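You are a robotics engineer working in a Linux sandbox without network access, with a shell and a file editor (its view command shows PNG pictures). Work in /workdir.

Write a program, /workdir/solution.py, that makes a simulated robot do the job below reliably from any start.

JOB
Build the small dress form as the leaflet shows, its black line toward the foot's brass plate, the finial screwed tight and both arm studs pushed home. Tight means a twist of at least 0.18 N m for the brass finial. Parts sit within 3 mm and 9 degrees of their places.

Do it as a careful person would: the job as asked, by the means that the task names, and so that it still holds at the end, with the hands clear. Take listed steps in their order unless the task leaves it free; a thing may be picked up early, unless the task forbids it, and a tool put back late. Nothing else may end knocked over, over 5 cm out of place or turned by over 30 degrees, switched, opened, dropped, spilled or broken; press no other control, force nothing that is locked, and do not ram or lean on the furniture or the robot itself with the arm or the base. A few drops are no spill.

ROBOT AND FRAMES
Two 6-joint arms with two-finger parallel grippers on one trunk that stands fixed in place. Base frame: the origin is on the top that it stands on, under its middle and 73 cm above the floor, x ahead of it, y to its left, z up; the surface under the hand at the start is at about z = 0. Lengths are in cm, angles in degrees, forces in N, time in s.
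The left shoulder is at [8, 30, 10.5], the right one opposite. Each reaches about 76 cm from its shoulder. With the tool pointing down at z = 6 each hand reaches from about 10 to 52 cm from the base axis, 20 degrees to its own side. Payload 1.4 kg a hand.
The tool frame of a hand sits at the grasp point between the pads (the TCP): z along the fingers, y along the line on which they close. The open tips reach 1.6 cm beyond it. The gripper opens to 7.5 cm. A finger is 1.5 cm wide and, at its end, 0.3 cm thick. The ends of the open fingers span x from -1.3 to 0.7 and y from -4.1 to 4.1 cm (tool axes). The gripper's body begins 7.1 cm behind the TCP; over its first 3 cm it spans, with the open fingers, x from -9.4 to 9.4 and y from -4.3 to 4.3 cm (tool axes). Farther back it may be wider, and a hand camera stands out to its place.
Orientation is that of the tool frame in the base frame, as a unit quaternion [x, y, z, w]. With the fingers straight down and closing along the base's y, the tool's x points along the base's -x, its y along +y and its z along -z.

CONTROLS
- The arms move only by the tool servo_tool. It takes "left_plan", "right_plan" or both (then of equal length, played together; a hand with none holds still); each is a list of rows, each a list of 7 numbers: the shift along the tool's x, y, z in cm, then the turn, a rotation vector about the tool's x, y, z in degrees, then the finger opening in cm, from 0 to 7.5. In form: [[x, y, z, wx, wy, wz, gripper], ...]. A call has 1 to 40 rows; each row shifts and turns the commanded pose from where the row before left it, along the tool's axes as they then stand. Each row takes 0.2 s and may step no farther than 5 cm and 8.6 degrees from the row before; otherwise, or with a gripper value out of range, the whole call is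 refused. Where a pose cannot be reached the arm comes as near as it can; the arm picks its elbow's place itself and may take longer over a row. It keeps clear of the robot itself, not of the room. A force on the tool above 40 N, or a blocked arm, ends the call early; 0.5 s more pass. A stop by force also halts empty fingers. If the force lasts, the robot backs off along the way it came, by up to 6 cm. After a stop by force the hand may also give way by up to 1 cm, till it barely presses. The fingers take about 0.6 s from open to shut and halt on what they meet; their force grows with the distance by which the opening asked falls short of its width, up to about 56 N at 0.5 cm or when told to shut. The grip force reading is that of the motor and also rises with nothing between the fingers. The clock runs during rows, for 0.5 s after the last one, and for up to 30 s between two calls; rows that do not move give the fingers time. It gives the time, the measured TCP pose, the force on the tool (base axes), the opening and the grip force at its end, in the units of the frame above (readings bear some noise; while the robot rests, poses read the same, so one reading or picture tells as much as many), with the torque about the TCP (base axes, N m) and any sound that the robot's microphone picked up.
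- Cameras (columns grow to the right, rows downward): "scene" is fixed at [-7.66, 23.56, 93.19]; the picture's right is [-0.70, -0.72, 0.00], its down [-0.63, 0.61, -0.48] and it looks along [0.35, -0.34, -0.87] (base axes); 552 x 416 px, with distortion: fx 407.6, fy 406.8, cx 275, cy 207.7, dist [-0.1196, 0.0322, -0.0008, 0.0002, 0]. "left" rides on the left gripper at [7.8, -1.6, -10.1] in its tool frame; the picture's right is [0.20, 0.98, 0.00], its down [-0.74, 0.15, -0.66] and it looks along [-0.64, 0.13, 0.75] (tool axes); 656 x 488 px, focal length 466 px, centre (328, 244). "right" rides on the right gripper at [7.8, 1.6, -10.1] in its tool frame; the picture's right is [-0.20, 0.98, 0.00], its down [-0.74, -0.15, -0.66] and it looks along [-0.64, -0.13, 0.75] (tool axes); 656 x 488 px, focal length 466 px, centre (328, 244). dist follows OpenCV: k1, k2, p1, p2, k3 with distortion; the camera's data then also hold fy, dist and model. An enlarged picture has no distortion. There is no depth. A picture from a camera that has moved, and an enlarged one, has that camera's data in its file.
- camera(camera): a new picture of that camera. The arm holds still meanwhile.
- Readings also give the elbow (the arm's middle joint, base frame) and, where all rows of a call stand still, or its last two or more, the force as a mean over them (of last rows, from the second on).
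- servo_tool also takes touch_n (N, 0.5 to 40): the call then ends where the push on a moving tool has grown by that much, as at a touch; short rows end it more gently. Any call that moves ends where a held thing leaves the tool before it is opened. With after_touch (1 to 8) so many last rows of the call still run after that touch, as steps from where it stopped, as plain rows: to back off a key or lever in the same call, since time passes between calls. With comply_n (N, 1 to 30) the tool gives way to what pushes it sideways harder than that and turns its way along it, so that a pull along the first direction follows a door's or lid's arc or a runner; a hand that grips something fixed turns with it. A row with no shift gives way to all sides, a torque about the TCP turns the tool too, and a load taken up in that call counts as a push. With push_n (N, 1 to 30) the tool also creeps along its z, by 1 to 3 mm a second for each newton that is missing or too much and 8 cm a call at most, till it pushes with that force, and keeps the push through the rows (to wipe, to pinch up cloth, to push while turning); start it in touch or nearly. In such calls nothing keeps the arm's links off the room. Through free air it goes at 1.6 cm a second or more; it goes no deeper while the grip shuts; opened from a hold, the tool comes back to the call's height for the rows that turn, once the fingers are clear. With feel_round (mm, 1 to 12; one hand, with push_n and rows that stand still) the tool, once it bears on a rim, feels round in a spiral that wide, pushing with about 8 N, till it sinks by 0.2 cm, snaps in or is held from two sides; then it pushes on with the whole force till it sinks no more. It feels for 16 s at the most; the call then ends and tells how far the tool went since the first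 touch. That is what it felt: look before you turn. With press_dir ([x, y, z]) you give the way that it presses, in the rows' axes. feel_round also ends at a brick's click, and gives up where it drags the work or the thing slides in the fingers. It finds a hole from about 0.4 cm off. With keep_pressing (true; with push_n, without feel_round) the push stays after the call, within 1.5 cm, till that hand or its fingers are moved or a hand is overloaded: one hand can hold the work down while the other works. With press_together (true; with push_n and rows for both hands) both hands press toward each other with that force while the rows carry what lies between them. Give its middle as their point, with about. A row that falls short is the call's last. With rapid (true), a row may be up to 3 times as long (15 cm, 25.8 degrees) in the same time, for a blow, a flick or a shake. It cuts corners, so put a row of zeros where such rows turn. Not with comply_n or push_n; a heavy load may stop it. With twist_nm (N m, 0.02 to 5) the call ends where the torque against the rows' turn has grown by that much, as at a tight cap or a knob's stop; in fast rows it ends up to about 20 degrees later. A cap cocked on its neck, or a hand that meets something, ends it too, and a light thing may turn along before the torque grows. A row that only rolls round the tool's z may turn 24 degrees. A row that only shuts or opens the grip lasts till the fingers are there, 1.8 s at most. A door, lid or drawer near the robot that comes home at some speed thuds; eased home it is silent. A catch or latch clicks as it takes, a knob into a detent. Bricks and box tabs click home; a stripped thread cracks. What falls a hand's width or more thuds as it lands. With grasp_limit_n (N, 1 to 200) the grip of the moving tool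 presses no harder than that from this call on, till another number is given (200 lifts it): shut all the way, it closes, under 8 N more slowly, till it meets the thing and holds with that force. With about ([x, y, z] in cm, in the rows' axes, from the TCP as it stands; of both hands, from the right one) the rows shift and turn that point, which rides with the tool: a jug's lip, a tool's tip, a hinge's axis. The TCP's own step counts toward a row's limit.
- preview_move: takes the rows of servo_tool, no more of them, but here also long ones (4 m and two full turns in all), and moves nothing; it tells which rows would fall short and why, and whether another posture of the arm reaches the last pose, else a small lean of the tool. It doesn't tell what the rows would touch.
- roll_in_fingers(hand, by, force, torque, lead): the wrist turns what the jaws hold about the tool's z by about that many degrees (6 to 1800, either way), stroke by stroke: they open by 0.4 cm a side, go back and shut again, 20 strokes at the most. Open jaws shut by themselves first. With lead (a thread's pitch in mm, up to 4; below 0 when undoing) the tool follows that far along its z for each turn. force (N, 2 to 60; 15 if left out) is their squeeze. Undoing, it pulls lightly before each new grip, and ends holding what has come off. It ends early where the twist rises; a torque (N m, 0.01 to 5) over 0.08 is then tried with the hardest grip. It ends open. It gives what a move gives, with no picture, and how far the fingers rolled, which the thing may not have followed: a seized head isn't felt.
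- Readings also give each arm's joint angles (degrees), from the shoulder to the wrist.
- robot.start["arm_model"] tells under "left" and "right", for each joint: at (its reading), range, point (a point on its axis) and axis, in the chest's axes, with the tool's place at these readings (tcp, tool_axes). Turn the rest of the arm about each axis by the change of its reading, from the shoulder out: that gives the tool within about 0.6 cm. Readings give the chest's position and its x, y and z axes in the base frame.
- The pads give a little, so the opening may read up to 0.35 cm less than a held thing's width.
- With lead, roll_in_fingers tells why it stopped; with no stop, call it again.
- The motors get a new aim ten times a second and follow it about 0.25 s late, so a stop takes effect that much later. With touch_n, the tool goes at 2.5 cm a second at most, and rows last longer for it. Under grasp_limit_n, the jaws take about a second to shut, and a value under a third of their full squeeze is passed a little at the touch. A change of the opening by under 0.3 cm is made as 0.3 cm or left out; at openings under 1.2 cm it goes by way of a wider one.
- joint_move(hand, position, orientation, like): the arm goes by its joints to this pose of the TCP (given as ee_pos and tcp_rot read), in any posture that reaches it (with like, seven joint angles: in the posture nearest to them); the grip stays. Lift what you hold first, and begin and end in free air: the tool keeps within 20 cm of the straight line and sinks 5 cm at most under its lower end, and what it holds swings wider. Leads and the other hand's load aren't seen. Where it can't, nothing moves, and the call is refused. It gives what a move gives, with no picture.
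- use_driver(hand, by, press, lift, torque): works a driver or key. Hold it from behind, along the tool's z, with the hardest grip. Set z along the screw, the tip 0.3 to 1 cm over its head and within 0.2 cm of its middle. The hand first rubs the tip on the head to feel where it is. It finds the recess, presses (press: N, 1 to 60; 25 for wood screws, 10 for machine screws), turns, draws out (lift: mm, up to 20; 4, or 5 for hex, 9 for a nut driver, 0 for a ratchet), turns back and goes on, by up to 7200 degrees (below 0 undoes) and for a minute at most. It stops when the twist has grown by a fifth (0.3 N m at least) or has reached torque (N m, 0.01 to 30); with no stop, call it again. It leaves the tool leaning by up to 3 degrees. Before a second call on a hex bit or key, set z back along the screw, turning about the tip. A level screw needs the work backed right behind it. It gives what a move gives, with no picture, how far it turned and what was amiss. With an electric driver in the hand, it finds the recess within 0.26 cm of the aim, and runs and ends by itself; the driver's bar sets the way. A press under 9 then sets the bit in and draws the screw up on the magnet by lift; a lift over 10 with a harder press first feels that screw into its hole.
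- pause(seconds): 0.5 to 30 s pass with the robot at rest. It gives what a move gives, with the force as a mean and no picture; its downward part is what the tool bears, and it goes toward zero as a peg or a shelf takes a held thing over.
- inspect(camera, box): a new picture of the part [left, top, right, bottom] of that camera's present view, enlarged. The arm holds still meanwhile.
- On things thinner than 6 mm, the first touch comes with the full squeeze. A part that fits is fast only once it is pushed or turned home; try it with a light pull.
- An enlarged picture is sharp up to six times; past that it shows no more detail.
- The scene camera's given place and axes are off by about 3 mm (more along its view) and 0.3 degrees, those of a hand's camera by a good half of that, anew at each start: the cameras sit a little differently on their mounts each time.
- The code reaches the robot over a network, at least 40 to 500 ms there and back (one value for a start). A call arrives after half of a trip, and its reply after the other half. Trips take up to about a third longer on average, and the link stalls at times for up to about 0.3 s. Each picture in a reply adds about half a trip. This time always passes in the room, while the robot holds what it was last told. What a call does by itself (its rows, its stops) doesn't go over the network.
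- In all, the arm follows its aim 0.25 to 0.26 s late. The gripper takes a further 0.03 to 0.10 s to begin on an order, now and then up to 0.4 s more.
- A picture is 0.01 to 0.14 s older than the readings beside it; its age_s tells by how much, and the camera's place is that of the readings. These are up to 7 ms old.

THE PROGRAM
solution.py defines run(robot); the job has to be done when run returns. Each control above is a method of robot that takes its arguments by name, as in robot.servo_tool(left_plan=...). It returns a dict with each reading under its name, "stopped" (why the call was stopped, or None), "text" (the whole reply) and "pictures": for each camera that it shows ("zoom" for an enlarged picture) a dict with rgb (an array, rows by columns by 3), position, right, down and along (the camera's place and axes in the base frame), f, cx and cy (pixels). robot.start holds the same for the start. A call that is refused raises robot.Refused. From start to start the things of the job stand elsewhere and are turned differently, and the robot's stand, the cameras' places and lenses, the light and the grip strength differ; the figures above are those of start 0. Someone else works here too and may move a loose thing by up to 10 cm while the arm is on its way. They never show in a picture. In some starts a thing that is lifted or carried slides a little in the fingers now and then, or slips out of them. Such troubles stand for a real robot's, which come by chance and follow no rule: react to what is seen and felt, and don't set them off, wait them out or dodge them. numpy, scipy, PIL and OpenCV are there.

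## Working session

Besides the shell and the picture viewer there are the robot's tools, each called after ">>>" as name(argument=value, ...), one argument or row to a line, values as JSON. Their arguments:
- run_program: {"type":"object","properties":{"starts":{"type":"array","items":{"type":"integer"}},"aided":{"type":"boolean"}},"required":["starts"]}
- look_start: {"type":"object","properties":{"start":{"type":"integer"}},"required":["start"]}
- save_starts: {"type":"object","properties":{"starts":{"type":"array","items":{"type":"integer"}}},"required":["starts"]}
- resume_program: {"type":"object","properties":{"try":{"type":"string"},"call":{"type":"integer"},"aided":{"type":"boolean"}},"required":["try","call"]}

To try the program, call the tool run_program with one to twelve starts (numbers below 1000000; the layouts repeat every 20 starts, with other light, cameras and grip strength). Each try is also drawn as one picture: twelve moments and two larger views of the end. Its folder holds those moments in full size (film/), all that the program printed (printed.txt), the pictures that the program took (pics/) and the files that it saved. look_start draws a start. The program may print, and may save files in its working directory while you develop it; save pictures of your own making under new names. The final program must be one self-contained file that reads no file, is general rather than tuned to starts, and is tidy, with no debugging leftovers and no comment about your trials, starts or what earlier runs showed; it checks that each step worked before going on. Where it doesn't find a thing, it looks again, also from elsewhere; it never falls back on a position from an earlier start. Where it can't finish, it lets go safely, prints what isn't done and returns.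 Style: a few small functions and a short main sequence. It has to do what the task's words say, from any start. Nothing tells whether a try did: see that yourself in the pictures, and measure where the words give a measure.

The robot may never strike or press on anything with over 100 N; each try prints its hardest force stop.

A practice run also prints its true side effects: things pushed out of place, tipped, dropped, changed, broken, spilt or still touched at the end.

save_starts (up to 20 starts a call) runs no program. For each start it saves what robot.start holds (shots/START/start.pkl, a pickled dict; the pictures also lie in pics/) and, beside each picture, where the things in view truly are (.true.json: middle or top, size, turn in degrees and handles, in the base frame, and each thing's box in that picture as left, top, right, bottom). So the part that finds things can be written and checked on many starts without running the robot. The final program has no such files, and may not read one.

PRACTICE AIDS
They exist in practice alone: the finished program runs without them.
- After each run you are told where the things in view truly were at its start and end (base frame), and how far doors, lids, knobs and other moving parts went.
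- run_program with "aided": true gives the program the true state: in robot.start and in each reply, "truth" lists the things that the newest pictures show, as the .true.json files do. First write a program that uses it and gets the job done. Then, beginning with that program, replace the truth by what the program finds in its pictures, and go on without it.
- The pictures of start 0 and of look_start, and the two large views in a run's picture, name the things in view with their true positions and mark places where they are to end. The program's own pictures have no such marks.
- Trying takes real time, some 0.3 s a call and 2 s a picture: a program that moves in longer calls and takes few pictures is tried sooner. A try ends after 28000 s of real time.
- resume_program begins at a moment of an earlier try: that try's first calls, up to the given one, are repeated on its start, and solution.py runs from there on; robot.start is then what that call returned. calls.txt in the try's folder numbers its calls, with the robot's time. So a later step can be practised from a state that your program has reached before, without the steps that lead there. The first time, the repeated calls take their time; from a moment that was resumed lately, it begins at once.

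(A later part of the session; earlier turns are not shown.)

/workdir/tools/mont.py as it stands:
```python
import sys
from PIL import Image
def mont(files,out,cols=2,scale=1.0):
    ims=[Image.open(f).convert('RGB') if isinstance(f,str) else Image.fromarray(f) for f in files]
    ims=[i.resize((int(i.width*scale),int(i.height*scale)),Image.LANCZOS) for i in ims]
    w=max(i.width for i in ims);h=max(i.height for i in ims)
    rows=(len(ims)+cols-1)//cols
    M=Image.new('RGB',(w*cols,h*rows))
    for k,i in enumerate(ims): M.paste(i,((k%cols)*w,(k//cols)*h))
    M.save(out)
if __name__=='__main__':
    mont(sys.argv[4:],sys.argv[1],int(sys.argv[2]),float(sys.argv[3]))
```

```bash
cd /workdir && cat /tmp/mock.txt; cat /tmp/a.txt /tmp/b.txt | cut -c1-220; grep -v "settle\|  tri\|  mate\|  lower" runs/043_start1/log.txt | cut -c1-170 | awk 'NR>20' | head -230
```

```text
   12 place the foot FAIL no way to take the waist ['place_foot', 'bring', 'next_move']
12 ['site 5.51 [18.  0.] 102.00', 'site 5.23 [20.  2.] 96.00', 'site 5.23 [20.  2.] 90.00'] moves  t 0 cpu [] 0
4 ['site 6.19 [28. -2.] -78.00', 'NO vantage left foot inf None'] moves bust foot hem hip waist rib bust neck t 1525 cpu [12] 391
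   6 push stud 1 home FAIL no free way for the left arm ['fit_stud', 'stands_out', 'vantage', 'rest', 'travel', 'route']
6 ['site 5.16 [20.  2.] -90.00'] moves foot hem hip waist bust shoulder neck t 1426 cpu [2] 103
7 ['site 5.08 [22.  2.] 102.00'] moves rib foot hem hip waist rib bust shoulder neck t 1557 cpu [2] 137
8 ['site 5.63 [28.  0.] 102.00', 'NO vantage left foot inf None'] moves foot hip waist rib bust t 1431 cpu [3] 127
9 ['site 5.43 [26.  0.] 108.00', 'NO vantage left foot inf None'] moves foot hem waist rib shoulder neck t 1437 cpu [2] 94
13 ['site 5.62 [26. -2.] -78.00', 'NO vantage left foot inf None'] moves foot hip waist rib bust shoulder t 1470 cpu [9] 301
14 ['site 5.73 [30.  0.] -72.00', 'NO vantage left foot inf None'] moves foot hip waist rib bust shoulder t 1460 cpu [5] 329
15 ['site 5.16 [20. -4.] -84.00', 'NO vantage right foot inf None'] moves foot hip waist rib bust t 1423 cpu [2] 147
16 ['site 5.75 [26. -4.] 108.00', 'NO vantage left foot inf None'] moves foot hem hip waist rib t 1413 cpu [2] 161
17 ['site 5.36 [28. -2.] -78.00', 'NO vantage left foot inf None'] moves foot hem waist rib bust t 1406 cpu [3] 118
18 ['site 6.38 [26. -4.] -78.00', 'NO vantage left foot inf None'] moves stem foot hip waist t 1375 cpu [2] 111
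19 ['site 5.79 [28.  6.] 114.00'] moves foot stem hip waist rib rib shoulder neck finial t 1559 cpu [3] 110
   12 place the foot FAIL no way to take the waist ['place_foot', 'bring', 'next_move']
   12 place the foot FAIL no way to take the waist ['place_foot', 'bring', 'next_move']
   12 place the foot FAIL no way to take the waist ['place_foot', 'bring', 'next_move']
12 ['site 5.51 [18.  0.] 102.00', 'site 5.23 [20.  2.] 96.00', 'site 5.23 [20.  2.] 90.00'] moves  t 0 cpu [] 0
4 ['site 6.19 [28. -2.] -78.00', 'NO vantage left foot inf None'] moves bust foot hem hip waist rib bust neck t 1525 cpu [12] 391
   6 push stud 1 home FAIL no free way for the left arm ['fit_stud', 'stands_out', 'vantage', 'rest', 'travel', 'route']
   6 push stud 1 home FAIL no free way for the left arm ['fit_stud', 'stands_out', 'vantage', 'rest', 'travel', 'route']
   6 push stud 1 home FAIL no free way for the left arm ['fit_stud', 'stands_out', 'vantage', 'rest', 'travel', 'route']
6 ['site 5.16 [20.  2.] -90.00'] moves foot hem hip waist bust shoulder neck t 1426 cpu [2] 103
7 ['site 5.08 [22.  2.] 102.00'] moves rib foot hem hip waist rib bust shoulder neck t 1557 cpu [2] 137
8 ['site 5.63 [28.  0.] 102.00', 'NO vantage left foot inf None'] moves foot hip waist rib bust t 1431 cpu [3] 127
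9 ['site 5.43 [26.  0.] 108.00', 'NO vantage left foot inf None'] moves foot hem waist rib shoulder neck t 1437 cpu [2] 94
13 ['site 5.62 [26. -2.] -78.00', 'NO vantage left foot inf None'] moves foot hip waist rib bust shoulder t 1470 cpu [9] 301
14 ['site 5.73 [30.  0.] -72.00', 'NO vantage left foot inf None'] moves foot hip waist rib bust shoulder t 1460 cpu [5] 329
15 ['site 5.16 [20. -4.] -84.00', 'NO vantage right foot inf None'] moves foot hip waist rib bust t 1423 cpu [2] 147
16 ['site 5.75 [26. -4.] 108.00', 'NO vantage left foot inf None'] moves foot hem hip waist rib t 1413 cpu [2] 161
17 ['site 5.36 [28. -2.] -78.00', 'NO vantage left foot inf None'] moves foot hem waist rib bust t 1406 cpu [3] 118
18 ['site 6.38 [26. -4.] -78.00', 'NO vantage left foot inf None'] moves stem foot hip waist t 1375 cpu [2] 111
19 ['site 5.79 [28.  6.] 114.00'] moves foot stem hip waist rib rib shoulder neck finial t 1559 cpu [3] 110
seen finial 0.55 [ 17.58 -21.73  -0.03]
seen neck plate 0.70 [ 64.43 -35.72  -0.03]
missing []
mount left 0.62 [-0.01 -0.12 -0.01]
sight left 0.77 0.21
 cost 0.43 [ 0.04  0.09  0.26  0.16  1.26 -1.49 -0.1  -0.08 -0.04]
mount left 0.67 [-0.01 -0.11 -0.01]
sight left 0.62 0.47
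 cost 0.87 [ 0.15  0.15  0.26  0.35  0.98 -1.8  -0.13 -0.43 -0.04]
sight left 0.52 0.43
 cost 1.78 [ 0.15  0.24  0.24  0.63  0.9  -1.81 -0.   -0.6  -0.02]
sight left 0.70 0.41
 cost 2.22 [ 0.13  0.26  0.21  0.65  0.98 -1.82  0.05 -0.54 -0.02]
sight left 0.73 0.20
 cost 2.82 [ 0.11  0.25  0.3   0.51  0.97 -1.92  0.04 -0.55  0.01]
sight left 0.59 0.58
 cost 3.15 [ 0.16  0.26  0.35  0.42  0.96 -1.88 -0.01 -0.56  0.04]
calibrated left 6 [ 0.16  0.26  0.35  0.42  0.96 -1.88 -0.01 -0.56  0.04]
mount right 0.61 [-0.13  0.12  0.3 ]
sight right 0.72 0.15
 cost 0.64 [ 0.17  0.01  0.07  0.36  0.35 -2.38 -0.2  -0.12 -0.01]
mount right 0.61 [-0.12  0.12  0.27]
sight right 0.58 0.43
 cost 1.47 [-0.25  0.09  0.26 -0.39  0.18 -2.59 -0.74 -0.25 -0.05]
sight right 0.66 0.18
 cost 2.84 [-0.41  0.37 -0.04 -0.55 -0.31 -3.25 -0.73 -0.56 -0.02]
sight right 0.67 0.33
 cost 3.51 [-0.41  0.41 -0.02 -0.78 -0.25 -3.43 -0.86 -0.66 -0.02]
sight right 0.54 0.49
 cost 6.32 [-0.14  0.54 -0.08 -0.86 -0.34 -3.05 -0.62 -0.84  0.08]
sight right 0.71 0.11
 cost 6.56 [-0.17  0.56 -0.08 -0.84 -0.31 -3.08 -0.63 -0.81  0.08]
calibrated right 6 [-0.17  0.56 -0.08 -0.84 -0.31 -3.08 -0.63 -0.81  0.08]
CK 01 96 153.80
site 4.53 [20. -2.] 78.00
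move foot right 1.00 1.08 inf [20. -2.]
locate 1 foot 0.72 0.61 [ 0.01  0.08 -0.01] [-0.45  0.57  0.33]
at [-0.03 -0.08  0.05] [ 0.11 -0.04  0.19] [-0.14  0.66  0.34 -0.28  0.4   0.15]
shut foot 3.41
hold 2 foot 0.76 0.63 3.38 [ 0.09 -0.07 -0.1 ] [ 0.04 -0.04 -0.18]
locate 3 foot 0.73 0.60 [-0.06 -0.11  0.07] [0.   0.32 0.18]
CK 02 132 223.00
locate 4 holder 0.53 0.64 [-0.01  0.33 -0.22] [0.04 0.56 0.06]
locate 5 holder 0.51 0.56 [-0.03 -0.11  0.08] [ 0.04  0.87 -0.45]
at [ 0.06 -0.   -0.07] [ 0.24 -0.01 -0.25] [ 0.13 -0.65  0.64 -0.37  0.41 -0.05]
shut column 0.96
locate 6 holder 0.63 0.43 [ 0.01  0.23 -0.05] [1.49 0.61 0.4 ]
drawn 1.29 [ 33.45 -18.96  -0.19]
locate 7 holder 0.79 0.20 [-0.1  -0.05  0.04] [ 0.24  0.92 -0.04]
drawn 3.22 [ 33.35 -19.01  -0.15]
hold 8 column 0.43 0.33 0.96 [ 0.05  0.05 -0.28] [-0.29 -0.59 -0.5 ]
CK took column 164 264.50
join right column [[1, -1], [1, 1], [-1, -1], [-1, 1]] 40.96
vantage left foot 3.80 [-68.03 -69.16 155.88  36.03  -0.43 -64.5 ]
joined column 0
seated 13 column 0.60 [ 0.19 -0.07  0.01]
CK 03 195 302.30
move stem right 1.00 1.77 inf [ 21.98 -26.45]
locate 14 stem 0.67 1.00 [-0.1   0.59 -0.1 ] [-0.09  0.66 -0.13]
at [-0.06  0.03 -0.01] [ 0.06 -0.12 -0.03] [ 0.05 -0.    0.81 -0.45  0.15  0.19]
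shut stem 3.14
hold 15 stem 0.71 0.82 3.14 [ 0.14  0.04 -0.05] [-0.32  1.25  0.01]
locate 16 stem 0.69 1.00 [-0.06 -0.   -0.12] [-0.19  0.68 -0.21]
locate 17 stem 0.63 0.87 [ 0.02 -0.08  0.51] [-0.34  0.17 -0.61]
at [-0.11  0.01  0.07] [ 0.2  -0.28  0.03] [ 0.45  0.77 -0.31 -1.25  0.45  0.53]
shut stem 3.14
hold 18 stem 0.63 0.93 3.14 [ 0.22 -0.23  0.01] [0.08 0.61 0.02]
CK took stem 253 380.60
join left stem [[1, 1], [1, -1], [-1, 1], [-1, -1]] 54.60
vantage right foot 4.14 [ -0.99 -53.86 120.32  70.04 -66.84 107.47]
joined stem 0
seated 23 stem 0.60 [ 0.21 -0.29  0.06]
CK 04 300 444.10
move hem plate left 1.00 1.70 1.87 [34.04  8.29]
locate 24 hem plate 0.77 0.79 [0.09 0.18 0.05] [ 0.3   0.38 -0.6 ]
at [0.07 0.01 0.08] [-0.01  0.29  0.13] [ 0.15  0.97  0.29 -0.65 -0.57  0.31]
shut hem plate 5.69
hold 25 hem plate 0.75 0.95 5.69 [ 0.14 -0.2  -0.08] [ 0.71  0.84 -0.04]
locate 26 hem plate 0.72 1.00 [0.04 0.21 0.09] [ 0.29 -0.03 -0.28]
locate 27 hem plate 0.73 1.00 [-0.07  0.03 -0.18] [-0.32  0.47  1.7 ]
at [-0.06 -0.06 -0.01] [-0.12 -0.07 -0.19] [ 0.42  0.68 -0.59 -0.75  0.52  0.29]
shut hem plate 5.66
hold 28 hem plate 0.79 0.97 5.66 [ 0.09  0.28 -0.03] [-0.03  0.02 -0.02]
CK took hem plate 356 511.60
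join right hem plate [[-1, 1], [-1, -1], [1, 1], [1, -1]] 43.17
vantage left foot 4.08 [-86.86 -49.75  95.22  72.4  -14.6  -94.13]
joined hem plate 0
seated 33 hem plate 0.67 [ 0.08 -0.05  0.05]
CK 05 401 573.60
vantage left hip 2.46 [-12.8  -20.02 133.31  34.84   2.22  36.32]
locate 34 hip 0.79 1.00 [ 0.15 -0.09 -0.16] [0.29 0.36 0.64]
line hip False 1 0.03
move hip left 1.00 1.33 inf [24.7  16.88]
locate 35 hip 0.81 0.92 [-0.23  0.17  0.  ] [-0.04  0.52 -0.92]
at [-0.   -0.02 -0.2 ] [-0.08 -0.03  0.02] [-0.2   0.59  0.   -0.13 -0.38 -0.19]
shut hip 5.69
hold 36 hip 0.82 1.00 5.69 [-0.12 -0.09 -0.08] [ 0.19  0.67 -0.45]
locate 37 hip 0.82 0.92 [-0.12  0.23  0.05] [ 0.19  0.56 -0.02]
locate 38 hip 0.80 1.00 [ 0.15 -0.21  0.17] [0.06 0.56 0.4 ]
at [ 0.01  0.   -0.02] [ 0.21 -0.01 -0.14] [-0.24  1.22 -1.16 -0.03 -0.33 -0.31]
shut hip 5.69
hold 39 hip 0.84 0.98 5.69 [ 0.13  0.   -0.02] [ 0.4   1.5  -0.78]
CK took hip 468 660.70
join right hip [[-1, 1], [-1, -1], [1, 1], [1, -1]] 43.38
vantage left foot 3.97 [-43.86 -51.4   97.99  70.55  24.4  -95.25]
joined hip 0
seated 44 hip 0.76 [ 0.25 -0.08 -0.06]
CK 06 511 719.50
vantage right waist 2.67 [-41.42  12.19 104.5   51.27 -31.2  -56.01]
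locate 45 waist 0.83 1.00 [-0.05  0.21 -0.29] [-0.07  0.74  0.41]
line waist True 1 0.85
locate 46 waist 0.78 1.00 [0.03 0.04 0.02] [-0.17  0.82 -0.79]
at [ 0.12 -0.02  0.02] [-0.06  0.18  0.01] [-0.07  0.5  -0.34 -0.65 -0.49 -0.01]
shut waist 5.02
hold 47 waist 0.71 1.00 5.02 [-0.12  0.18  0.03] [ 0.9   1.14 -0.5 ]
CK took waist 535 750.80
join right waist [[-1, 1], [-1, -1], [1, 1], [1, -1]] 43.79
vantage left foot 4.52 [-62.06 -57.03 108.38  62.11   7.61 -71.09]
joined waist 0
seated 52 waist 0.65 [-0.06 -0.04 -0.09]
CK 07 578 809.80
vantage left rib 2.77 [-29.18   0.17 134.03  -0.17  25.99 -47.57]
locate 53 rib 0.85 1.00 [-0.07 -0.14 -0.14] [-0.15  0.32  0.59]
line rib True 1 0.83
move rib left 1.40 1.69 inf [44.99 -4.72]
locate 54 rib 0.84 1.00 [ 0.05 -0.04  0.11] [-0.4   0.3  -0.91]
at [-0.01  0.02 -0.03] [0.07 0.05 0.05] [-0.2   1.05 -0.12 -0.08 -0.61 -0.25]
shut rib 4.90
hold 55 rib 0.85 0.95 4.90 [-0.04 -0.14 -0.06] [-0.4   0.66  0.15]
locate 56 rib 0.83 1.00 [ 0.07  0.11 -0.04] [-0.    0.06 -0.38]
locate 57 rib 0.83 1.00 [-0.06  0.03 -0.15] [-0.1   0.56  1.24]
at [ 0.07 -0.08  0.03] [ 0.34  0.34 -0.11] [-0.25  0.87  0.33 -0.42 -0.64 -0.43]
shut rib 4.90
hold 58 rib 0.82 0.95 4.90 [ 0.13 -0.19 -0.08] [-0.29  1.09 -0.19]
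CK took rib 637 887.90
join right rib [[-1, 1], [-1, -1], [1, 1]] 41.89
vantage left foot 4.08 [ -2.04 -37.41 116.1   78.25  74.67 -55.19]
joined rib 0
seated 63 rib 0.66 [ 0.28 -0.08 -0.04]
CK 08 674 942.00
vantage left bust 2.97 [ 66.44 -11.04 130.96  70.62  37.61 107.53]
locate 64 bust 0.79 1.00 [-0.08 -0.06  0.01] [-0.29  0.51  1.33]
line bust True 1 0.73
move bust left 1.00 1.36 inf [33.92  6.96]
locate 65 bust 0.80 1.00 [0.   0.06 0.03] [-0.27  0.54 -1.68]
at [0.02 0.04 0.05] [-0.05 -0.15 -0.28] [-0.23  0.74  0.27 -0.49 -0.38 -0.56]
shut bust 5.52
hold 66 bust 0.80 0.96 5.52 [-0.01  0.02 -0.11] [-0.08  0.81  0.2 ]
locate 67 bust 0.79 1.00 [0.05 0.27 0.1 ] [0.32 0.26 0.28]
locate 68 bust 0.79 1.00 [-0.05 -0.01 -0.18] [0.39 0.27 0.75]
at [-0.1  -0.    0.02] [-0.02  0.06 -0.12] [ 0.46  0.53 -0.52 -0.55  0.7   0.24]
shut bust 5.50
hold 69 bust 0.80 0.98 5.50 [ 0.01  0.14 -0.04] [ 0.12  0.41 -0.01]
CK took bust 731 1019.80
join right bust [[-1, 1], [-1, -1], [1, 1]] 41.63
vantage left foot 4.39 [  -8.53  -41.45  128.02   49.69   73.94 -107.17]
joined bust 0
seated 74 bust 0.58 [ 0.35 -0.16 -0.02]
CK 09 766 1069.80
vantage left shoulder 2.40 [-23.59   9.2  110.99  26.71  12.86   6.2 ]
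locate 75 shoulder 0.78 1.00 [ 0.04 -0.17 -0.17] [-0.17  0.32 -0.26]
line shoulder True 1 0.81
move shoulder left 1.00 1.67 inf [18.88 24.87]
locate 76 shoulder 0.81 0.81 [-0.26  0.08  0.06] [ 0.15  0.52 -0.15]
at [-0.02  0.01  0.06] [-0.2  -0.16 -0.33] [ 0.27  1.06 -0.41  0.27  0.29 -0.5 ]
shut shoulder 4.80
hold 77 shoulder 0.78 0.93 4.80 [ 0.1   0.09 -0.09] [-0.19  0.66  0.4 ]
locate 78 shoulder 0.78 0.96 [-0.01  0.23  0.19] [0.23 0.74 0.66]
locate 79 shoulder 0.74 0.97 [-0.06 -0.02  0.18] [-0.12  0.59  0.36]
at [ 0.09 -0.07 -0.01] [-0.1   0.29  0.01] [-0.28  0.92 -0.77 -0.56 -0.32 -0.72]
shut shoulder 4.73
hold 80 shoulder 0.80 0.99 4.73 [ 0.03  0.17 -0.03] [ 0.04  0.6  -0.5 ]
CK took shoulder 827 1157.30
join right shoulder [[-1, 1], [-1, -1], [1, 1], [1, -1]] 42.93
vantage left foot 4.01 [ -92.07  -56.17  108.3    62.01  -22.63 -100.96]
joined shoulder 0
seated 85 shoulder 0.55 [ 0.27 -0.19 -0.  ]
CK 10 858 1201.50
locate 86 neck 0.83 1.00 [ 0.03  0.38 -0.2 ] [ 0.    0.55 -0.15]
at [ 0.08  0.05 -0.05] [-0.04 -0.19 -0.42] [ 0.63  0.75  0.73 -1.32  0.3   0.34]
shut neck 2.64
hold 87 neck 0.75 0.78 2.64 [ 0.13  0.09 -0.07] [-0.59  1.51 -0.01]
CK took neck 879 1225.90
join right neck [[-1, 1], [-1, -1], [1, 1], [1, -1]] 44.41
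vantage left foot 4.29 [-117.88  -46.45  106.93   69.58  -51.8  -102.44]
joined neck 0
seated 92 neck 0.80 [ 0.29 -0.09  0.06]
CK 11 912 1273.80
locate 93 neck plate 0.79 1.00 [ 0.01  0.07 -0.57] [-0.12  0.86  0.14]
at [0.   0.06 0.07] [-0.12  0.15 -0.16] [ 0.42  1.57 -1.46 -0.33  0.14  0.24]
shut neck plate 3.22
hold 94 neck plate 0.82 0.88 3.22 [-0.14 -0.04  0.06] [-0.28  1.39  0.  ]
CK took neck plate 937 1306.70
join right neck plate [[-1, 1], [-1, -1], [1, 1], [1, -1]] 44.88
vantage left foot 4.23 [-90.33 -45.54  96.98  70.64 -20.62 -79.45]
plate depth 0.38
joined neck plate 0
seated 103 neck plate 0.73 [ 0.44 -0.01  0.05]
CK 12 972 1356.60
locate 104 finial 0.73 1.00 [-0.04  0.23  0.39] [-0.22  0.23 -0.14]
at [0.07 0.03 0.03] [-0.16  0.21 -0.08] [ 0.27  0.99 -1.2  -0.13  0.03  0.34]
shut finial 2.52
hold 105 finial 0.66 0.90 2.52 [ 0.11 -0.16  0.04] [-0.66  0.22 -0.01]
CK took finial 997 1391.40
vantage right foot 3.66 [ 11.32 -68.52 133.15  44.24 -55.59 109.3 ]
finial on [-0.31  0.11  0.13]
finial on [-0.1   0.4   0.11]
finial on [ 0.01  0.02 -0.44]
CK 13 1055 1477.60
stroke 0 [20.09 -1.91 26.4 ] [0.04 0.08 0.09 0.02] 2.47
stroke 1 [20.09 -1.95 26.4 ] [0.11 0.04 0.1  0.02] 2.52
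stroke 2 [20.09 -1.91 26.34] [0.07 0.07 0.08 0.03] 2.47
stroke 3 [20.11 -1.94 26.34] [0.12 0.1  0.08 0.01] 2.52
stroke 4 [20.06 -2.   26.32] [0.05 0.07 0.08 0.01] 2.47
stroke 5 [20.11 -1.91 26.27] [0.04 0.09 0.09 0.03] 2.52
stroke 6 [20.09 -1.92 26.24] [0.02 0.09 0.05 0.03] 2.47
stroke 7 [20.1  -1.92 26.21] [0.1  0.07 0.07 0.01] 2.52
stroke 8 [20.02 -1.92 26.2 ] [ 0.1   0.09  0.02 -0.02] 2.47
stroke 9 [20.06 -1.91 26.16] [0.08 0.08 0.02 0.01] 2.52
stroke 10 [20.09 -1.91 26.14] [0.08 0.07 0.07 0.09] 2.47
stroke 11 [20.1  -1.92 26.09] [0.06 0.05 0.09 0.02] 2.52
stroke 12 [20.12 -1.89 26.08] [0.06 0.12 0.07 0.05] 2.50
stroke 13 [20.09 -1.93 26.03] [0.07 0.1  0.07 0.08] 2.52
stroke 14 [20.08 -1.93 26.  ] [0.05 0.07 0.03 0.07] 2.50
stroke 15 [20.05 -1.93 25.98] [0.09 0.07 0.14 0.01] 2.52
stroke 16 [20.08 -1.9  25.95] [ 0.03  0.12  0.12 -0.03] 2.50
stroke 17 [20.08 -1.9  25.93] [0.07 0.08 0.06 0.02] 2.50
stroke 18 [20.09 -1.9  25.88] [0.06 0.09 0.07 0.02] 2.52
stroke 19 [20.03 -1.98 25.89] [0.09 0.17 0.23 0.2 ] 2.47
stroke 20 [20.09 -1.9  25.84] [0.23 0.31 0.21 0.24] 2.47
```

```bash
cd /workdir && sed -n '/^stroke 20/,$p' runs/043_start1/log.txt | grep -v "settle" | cut -c1-220 | head -90
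```

```text
stroke 20 [20.09 -1.9  25.84] [0.23 0.31 0.21 0.24] 2.47
  tri 172 finial 0.70 0.99 [ 0.03  0.11 -0.08  0.16  0.4   0.01]
  tri 173 finial 0.68 1.00 [-0.21  0.03  0.02 -0.17  0.42  0.  ]
stroke 21 [20.07 -1.91 25.81] [0.29 0.43] 2.45
CK 14 1550 2072.70
locate 174 holder 0.49 0.92 [-0.15  0.34 -0.09] [-0.05  0.61 -0.88]
at [-0.05 -0.02 -0.02] [ 0.31 -0.21 -0.14] [ 0.17  0.85  0.28 -0.81  0.02 -0.06]
shut stud 1 1.97
locate 175 holder 0.50 0.84 [-0.17 -0.85 -0.05] [0.25 1.01 0.  ]
drawn 0.03 [ 33.03 -19.53  -0.29]
locate 176 holder 0.49 0.91 [-0.14 -0.18 -0.02] [-0.27  0.61  0.08]
at [-0.04  0.   -0.  ] [-0.11 -0.21 -0.03] [ 0.18  1.02  0.22 -0.72  0.11 -0.14]
shut stud 1 1.97
locate 177 holder 0.52 0.84 [-0.02 -1.01 -0.03] [-0.08  0.98 -0.78]
drawn 0.19 [ 33.04 -19.86  -0.28]
locate 178 holder 0.47 0.94 [ 0.07 -0.24 -0.03] [-0.31  0.52 -1.15]
at [-0.01 -0.    0.07] [ 0.05 -0.21 -0.09] [ 0.38  1.04  0.4  -1.25  0.19  0.37]
shut stud 1 1.97
locate 179 holder 0.53 0.84 [ 0.01 -1.12 -0.  ] [-0.41  0.92 -1.02]
drawn 0.00 [ 33.13 -20.21  -0.28]
locate 180 holder 0.46 0.95 [ 0.1  -0.29 -0.  ] [-0.27  0.33 -2.1 ]
at [0.06 0.14 0.01] [-0.02 -0.03 -0.01] [ 0.34  0.98  0.49 -1.23  0.26  0.33]
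shut stud 1 1.94
locate 181 holder 0.52 0.83 [ 0.01 -0.14 -0.02] [-0.39  0.76 -0.68]
drawn 0.87 [ 33.24 -19.52  -0.3 ]
locate 182 holder 0.54 0.79 [-0.04 -0.02  0.01] [-0.6   0.93  0.17]
drawn 2.78 [ 33.2  -19.54  -0.29]
hold 183 stud 1 0.70 0.68 1.94 [-0.09 -0.57 -0.  ] [-2.11  0.08 -0.86]
vantage left foot 7.00 [ -72.14  -48.22  110.3    56.68    1.53 -100.68]
  tri 184 stud 1 0.60 0.72 [-0.1  -0.18  0.06 -0.03  0.02  0.06]
  tri 185 stud 1 0.33 0.93 [-0.29  0.9   0.01  1.32 -0.3  -0.67]
  tri 186 column 0.32 0.28 [ 0.55  0.98  0.78  0.15  0.92 -0.27]
  tri 187 column 0.40 0.46 [-0.53  0.55  0.09  0.95  0.89 -0.38]
stud pushed [-0.4  -0.13  0.  ] [-1.47  0.67 -1.9 ] ([(-5.24, 0.25, 1.2, 102)], [21.2, 0.8, 21.8], 6)
caught [22.72 22.57] ([(-5.24, 0.25, 1.1, 98)], [20.9, -0.4, 21.5], 3)
   ! right 2249.10 ['heard: thud']
  tri 188 hole 0.90 1.00 [ 1.17  0.37 -0.36 -1.15  0.25 -1.64]
  tri 189 hole 0.91 1.00 [ 0.23 -0.41 -0.2  -0.76  0.16 -1.  ]
  tri 190 stud 1 0.33 1.00 [ 0.47  0.51 -1.04 -0.2   0.05 -0.88]
TROUBLE 1 1720 2280.30 the stud 1 is not where it was < fit_stud press_studs face_hole triangulate
hand search left 5 2 ['foot']
hand search left 3 1 ['foot']
hand search right 2 2 ['foot']
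hand search left 252 15 ['foot']
hand search right 218 11 ['foot']
hand search right 207 3 ['foot']
hand search left 204 13 ['foot']
hand search left 191 4 ['foot']
hand search right 187 6 ['foot']
hand search right 181 11 ['foot']
hand search left 170 4 ['foot']
hand search left 166 5 ['foot']
hand search right 161 9 ['foot']
hand search right 152 5 ['foot']
hand search left 147 3 ['foot']
hand search left 144 1 ['foot']
hand search right 143 11 ['foot']
hand search right 132 8 ['foot']
hand search left 124 2 ['foot']
hand search left 122 2 ['foot']
hand search right 120 7 ['foot']
hand search right 113 10 ['foot']
TROUBLE 2 1838 2637.80 cannot find: foot < recover find_again from_hands
```

View /workdir/runs/043_start1/film.png

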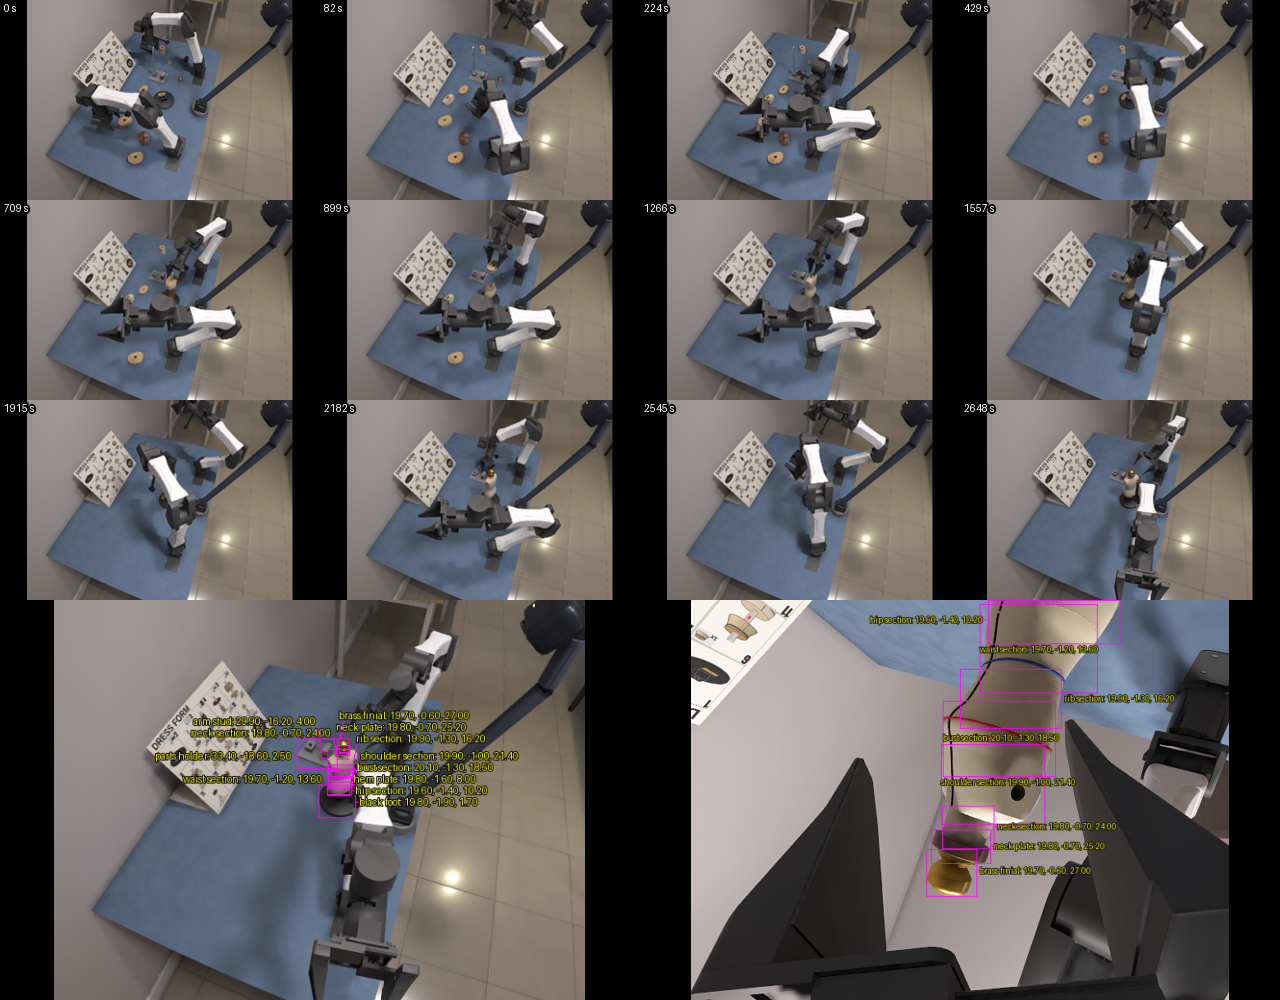

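```bash
cd /workdir; for d in runs/043_start*; do echo $d; stat -c '%y %n' $d/film.png $d/log.txt $d/ck_01.pkl | cut -c1-19,36-; ls $d/pics | wc -l; done; tail -5 runs/043_start1/calls.txt | cut -c1-200
```

```text
runs/043_start1
1970-01-01 00:00:00 runs/043_start1/film.png
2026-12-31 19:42:06 runs/043_start1/log.txt
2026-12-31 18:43:40 runs/043_start1/ck_01.pkl
532
runs/043_start11
1970-01-01 00:00:00 runs/043_start11/film.png
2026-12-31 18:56:29 runs/043_start11/log.txt
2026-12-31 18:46:05 runs/043_start11/ck_01.pkl
236
runs/043_start3
1970-01-01 00:00:00 runs/043_start3/film.png
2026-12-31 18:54:47 runs/043_start3/log.txt
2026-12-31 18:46:26 runs/043_start3/ck_01.pkl
268
runs/043_start5
1970-01-01 00:00:00 runs/043_start5/film.png
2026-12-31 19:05:17 runs/043_start5/log.txt
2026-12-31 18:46:38 runs/043_start5/ck_01.pkl
408
1843 2641.0 s joint_move
1844 2642.0 s joint_move
1845 2642.2 s camera
1846 2642.7 s preview_move
1847 2647.7 s servo_tool
```

```bash
cd /workdir && sed -n '/^CK 01/,$p' runs/043_start11/log.txt | grep -v "settle" | cut -c1-200 | head -40; ls runs/043_start11 | head -40 | tr '\n' ' '; python3 tools/mont.py /tmp/m.png 3 0.66 runs/043_start11/f00[1-5].jpg runs/043_start11/t2left.png
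```

```text
CK 01 120 211.10
site 5.81 [18. -4.] -84.00
move neck plate right 1.00 1.08 inf [ 24.57 -20.51]
locate 1 neck plate 0.76 1.00 [0.25 0.15 0.02] [ 0.07 -0.03 -0.25]
at [-0.06  0.07 -0.06] [-0.25  0.01 -0.18] [-0.31  0.65  0.33 -0.26  0.22 -0.56]
shut neck plate 0.00
TROUBLE 1 142 276.80 the neck plate is not where it was < place_foot bring take check_hold
seen neck 0.84 [ 23.67 -13.28  -0.03]
seen neck plate 0.81 [25.34 -9.   -0.24]
seen waist 0.78 [ 48.03 -22.03  -0.33]
hand search left 7 5 []
found again neck plate [25.34 -9.    0.  ]
site 5.53 [24.  2.] -78.00
move finial left 1.00 1.08 inf [33.75 30.75]
locate 2 finial 0.73 1.00 [ 0.08  0.09 -0.04] [-0.06  0.14  0.1 ]
at [0.02 0.15 0.06] [-0.29  0.12  0.14] [ 0.    0.54  0.42 -0.42  0.19  0.22]
shut finial 2.52
   ! left 366.20 ['stopped in row 9 (left hand): the held thing left the tool; the commanded pose is now the measured one']
TROUBLE 2 184 367.10 left arm: stopped in row 9 (left hand): the held thing left the tool; the commanded pose is now the measured one < place_foot bring take go play
hand search left 5 3 ['finial']
hand search left 2 2 ['finial']
hand search left 252 22 ['finial']
hand search right 192 12 ['finial']
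seen waist 0.81 [ 48.52 -21.7   -0.3 ]
hand search right 180 7 ['finial']
seen waist 0.77 [ 48.28 -21.85  -0.32]
hand search left 173 9 ['finial']
hand search left 164 14 ['finial']
hand search right 150 17 ['finial']
hand search right 133 7 ['finial']
hand search left 126 9 ['finial']
hand search left 117 13 ['finial']
hand search right 104 14 ['finial']
hand search right 90 6 ['finial']
hand search left 84 7 ['finial']
hand search left 77 8 ['finial']
hand search right 69 2 ['finial']
hand search right 67 2 ['finial']
hand search left 65 8 ['finial']
hand search left 57 5 ['finial']
calls.txt ck_01.pkl f001.jpg f002.jpg film film.png log.txt pics printed.txt solution.py t1left.pkl t1left.png t1right.pkl t1right.png t1scene.pkl t1scene.png t2left.pkl t2left.png t2right.pkl t2right.png t2scene.pkl t2scene.png t3left.pkl t3left.png t3right.pkl t3right.png t3scene.pkl t3scene.png 
```

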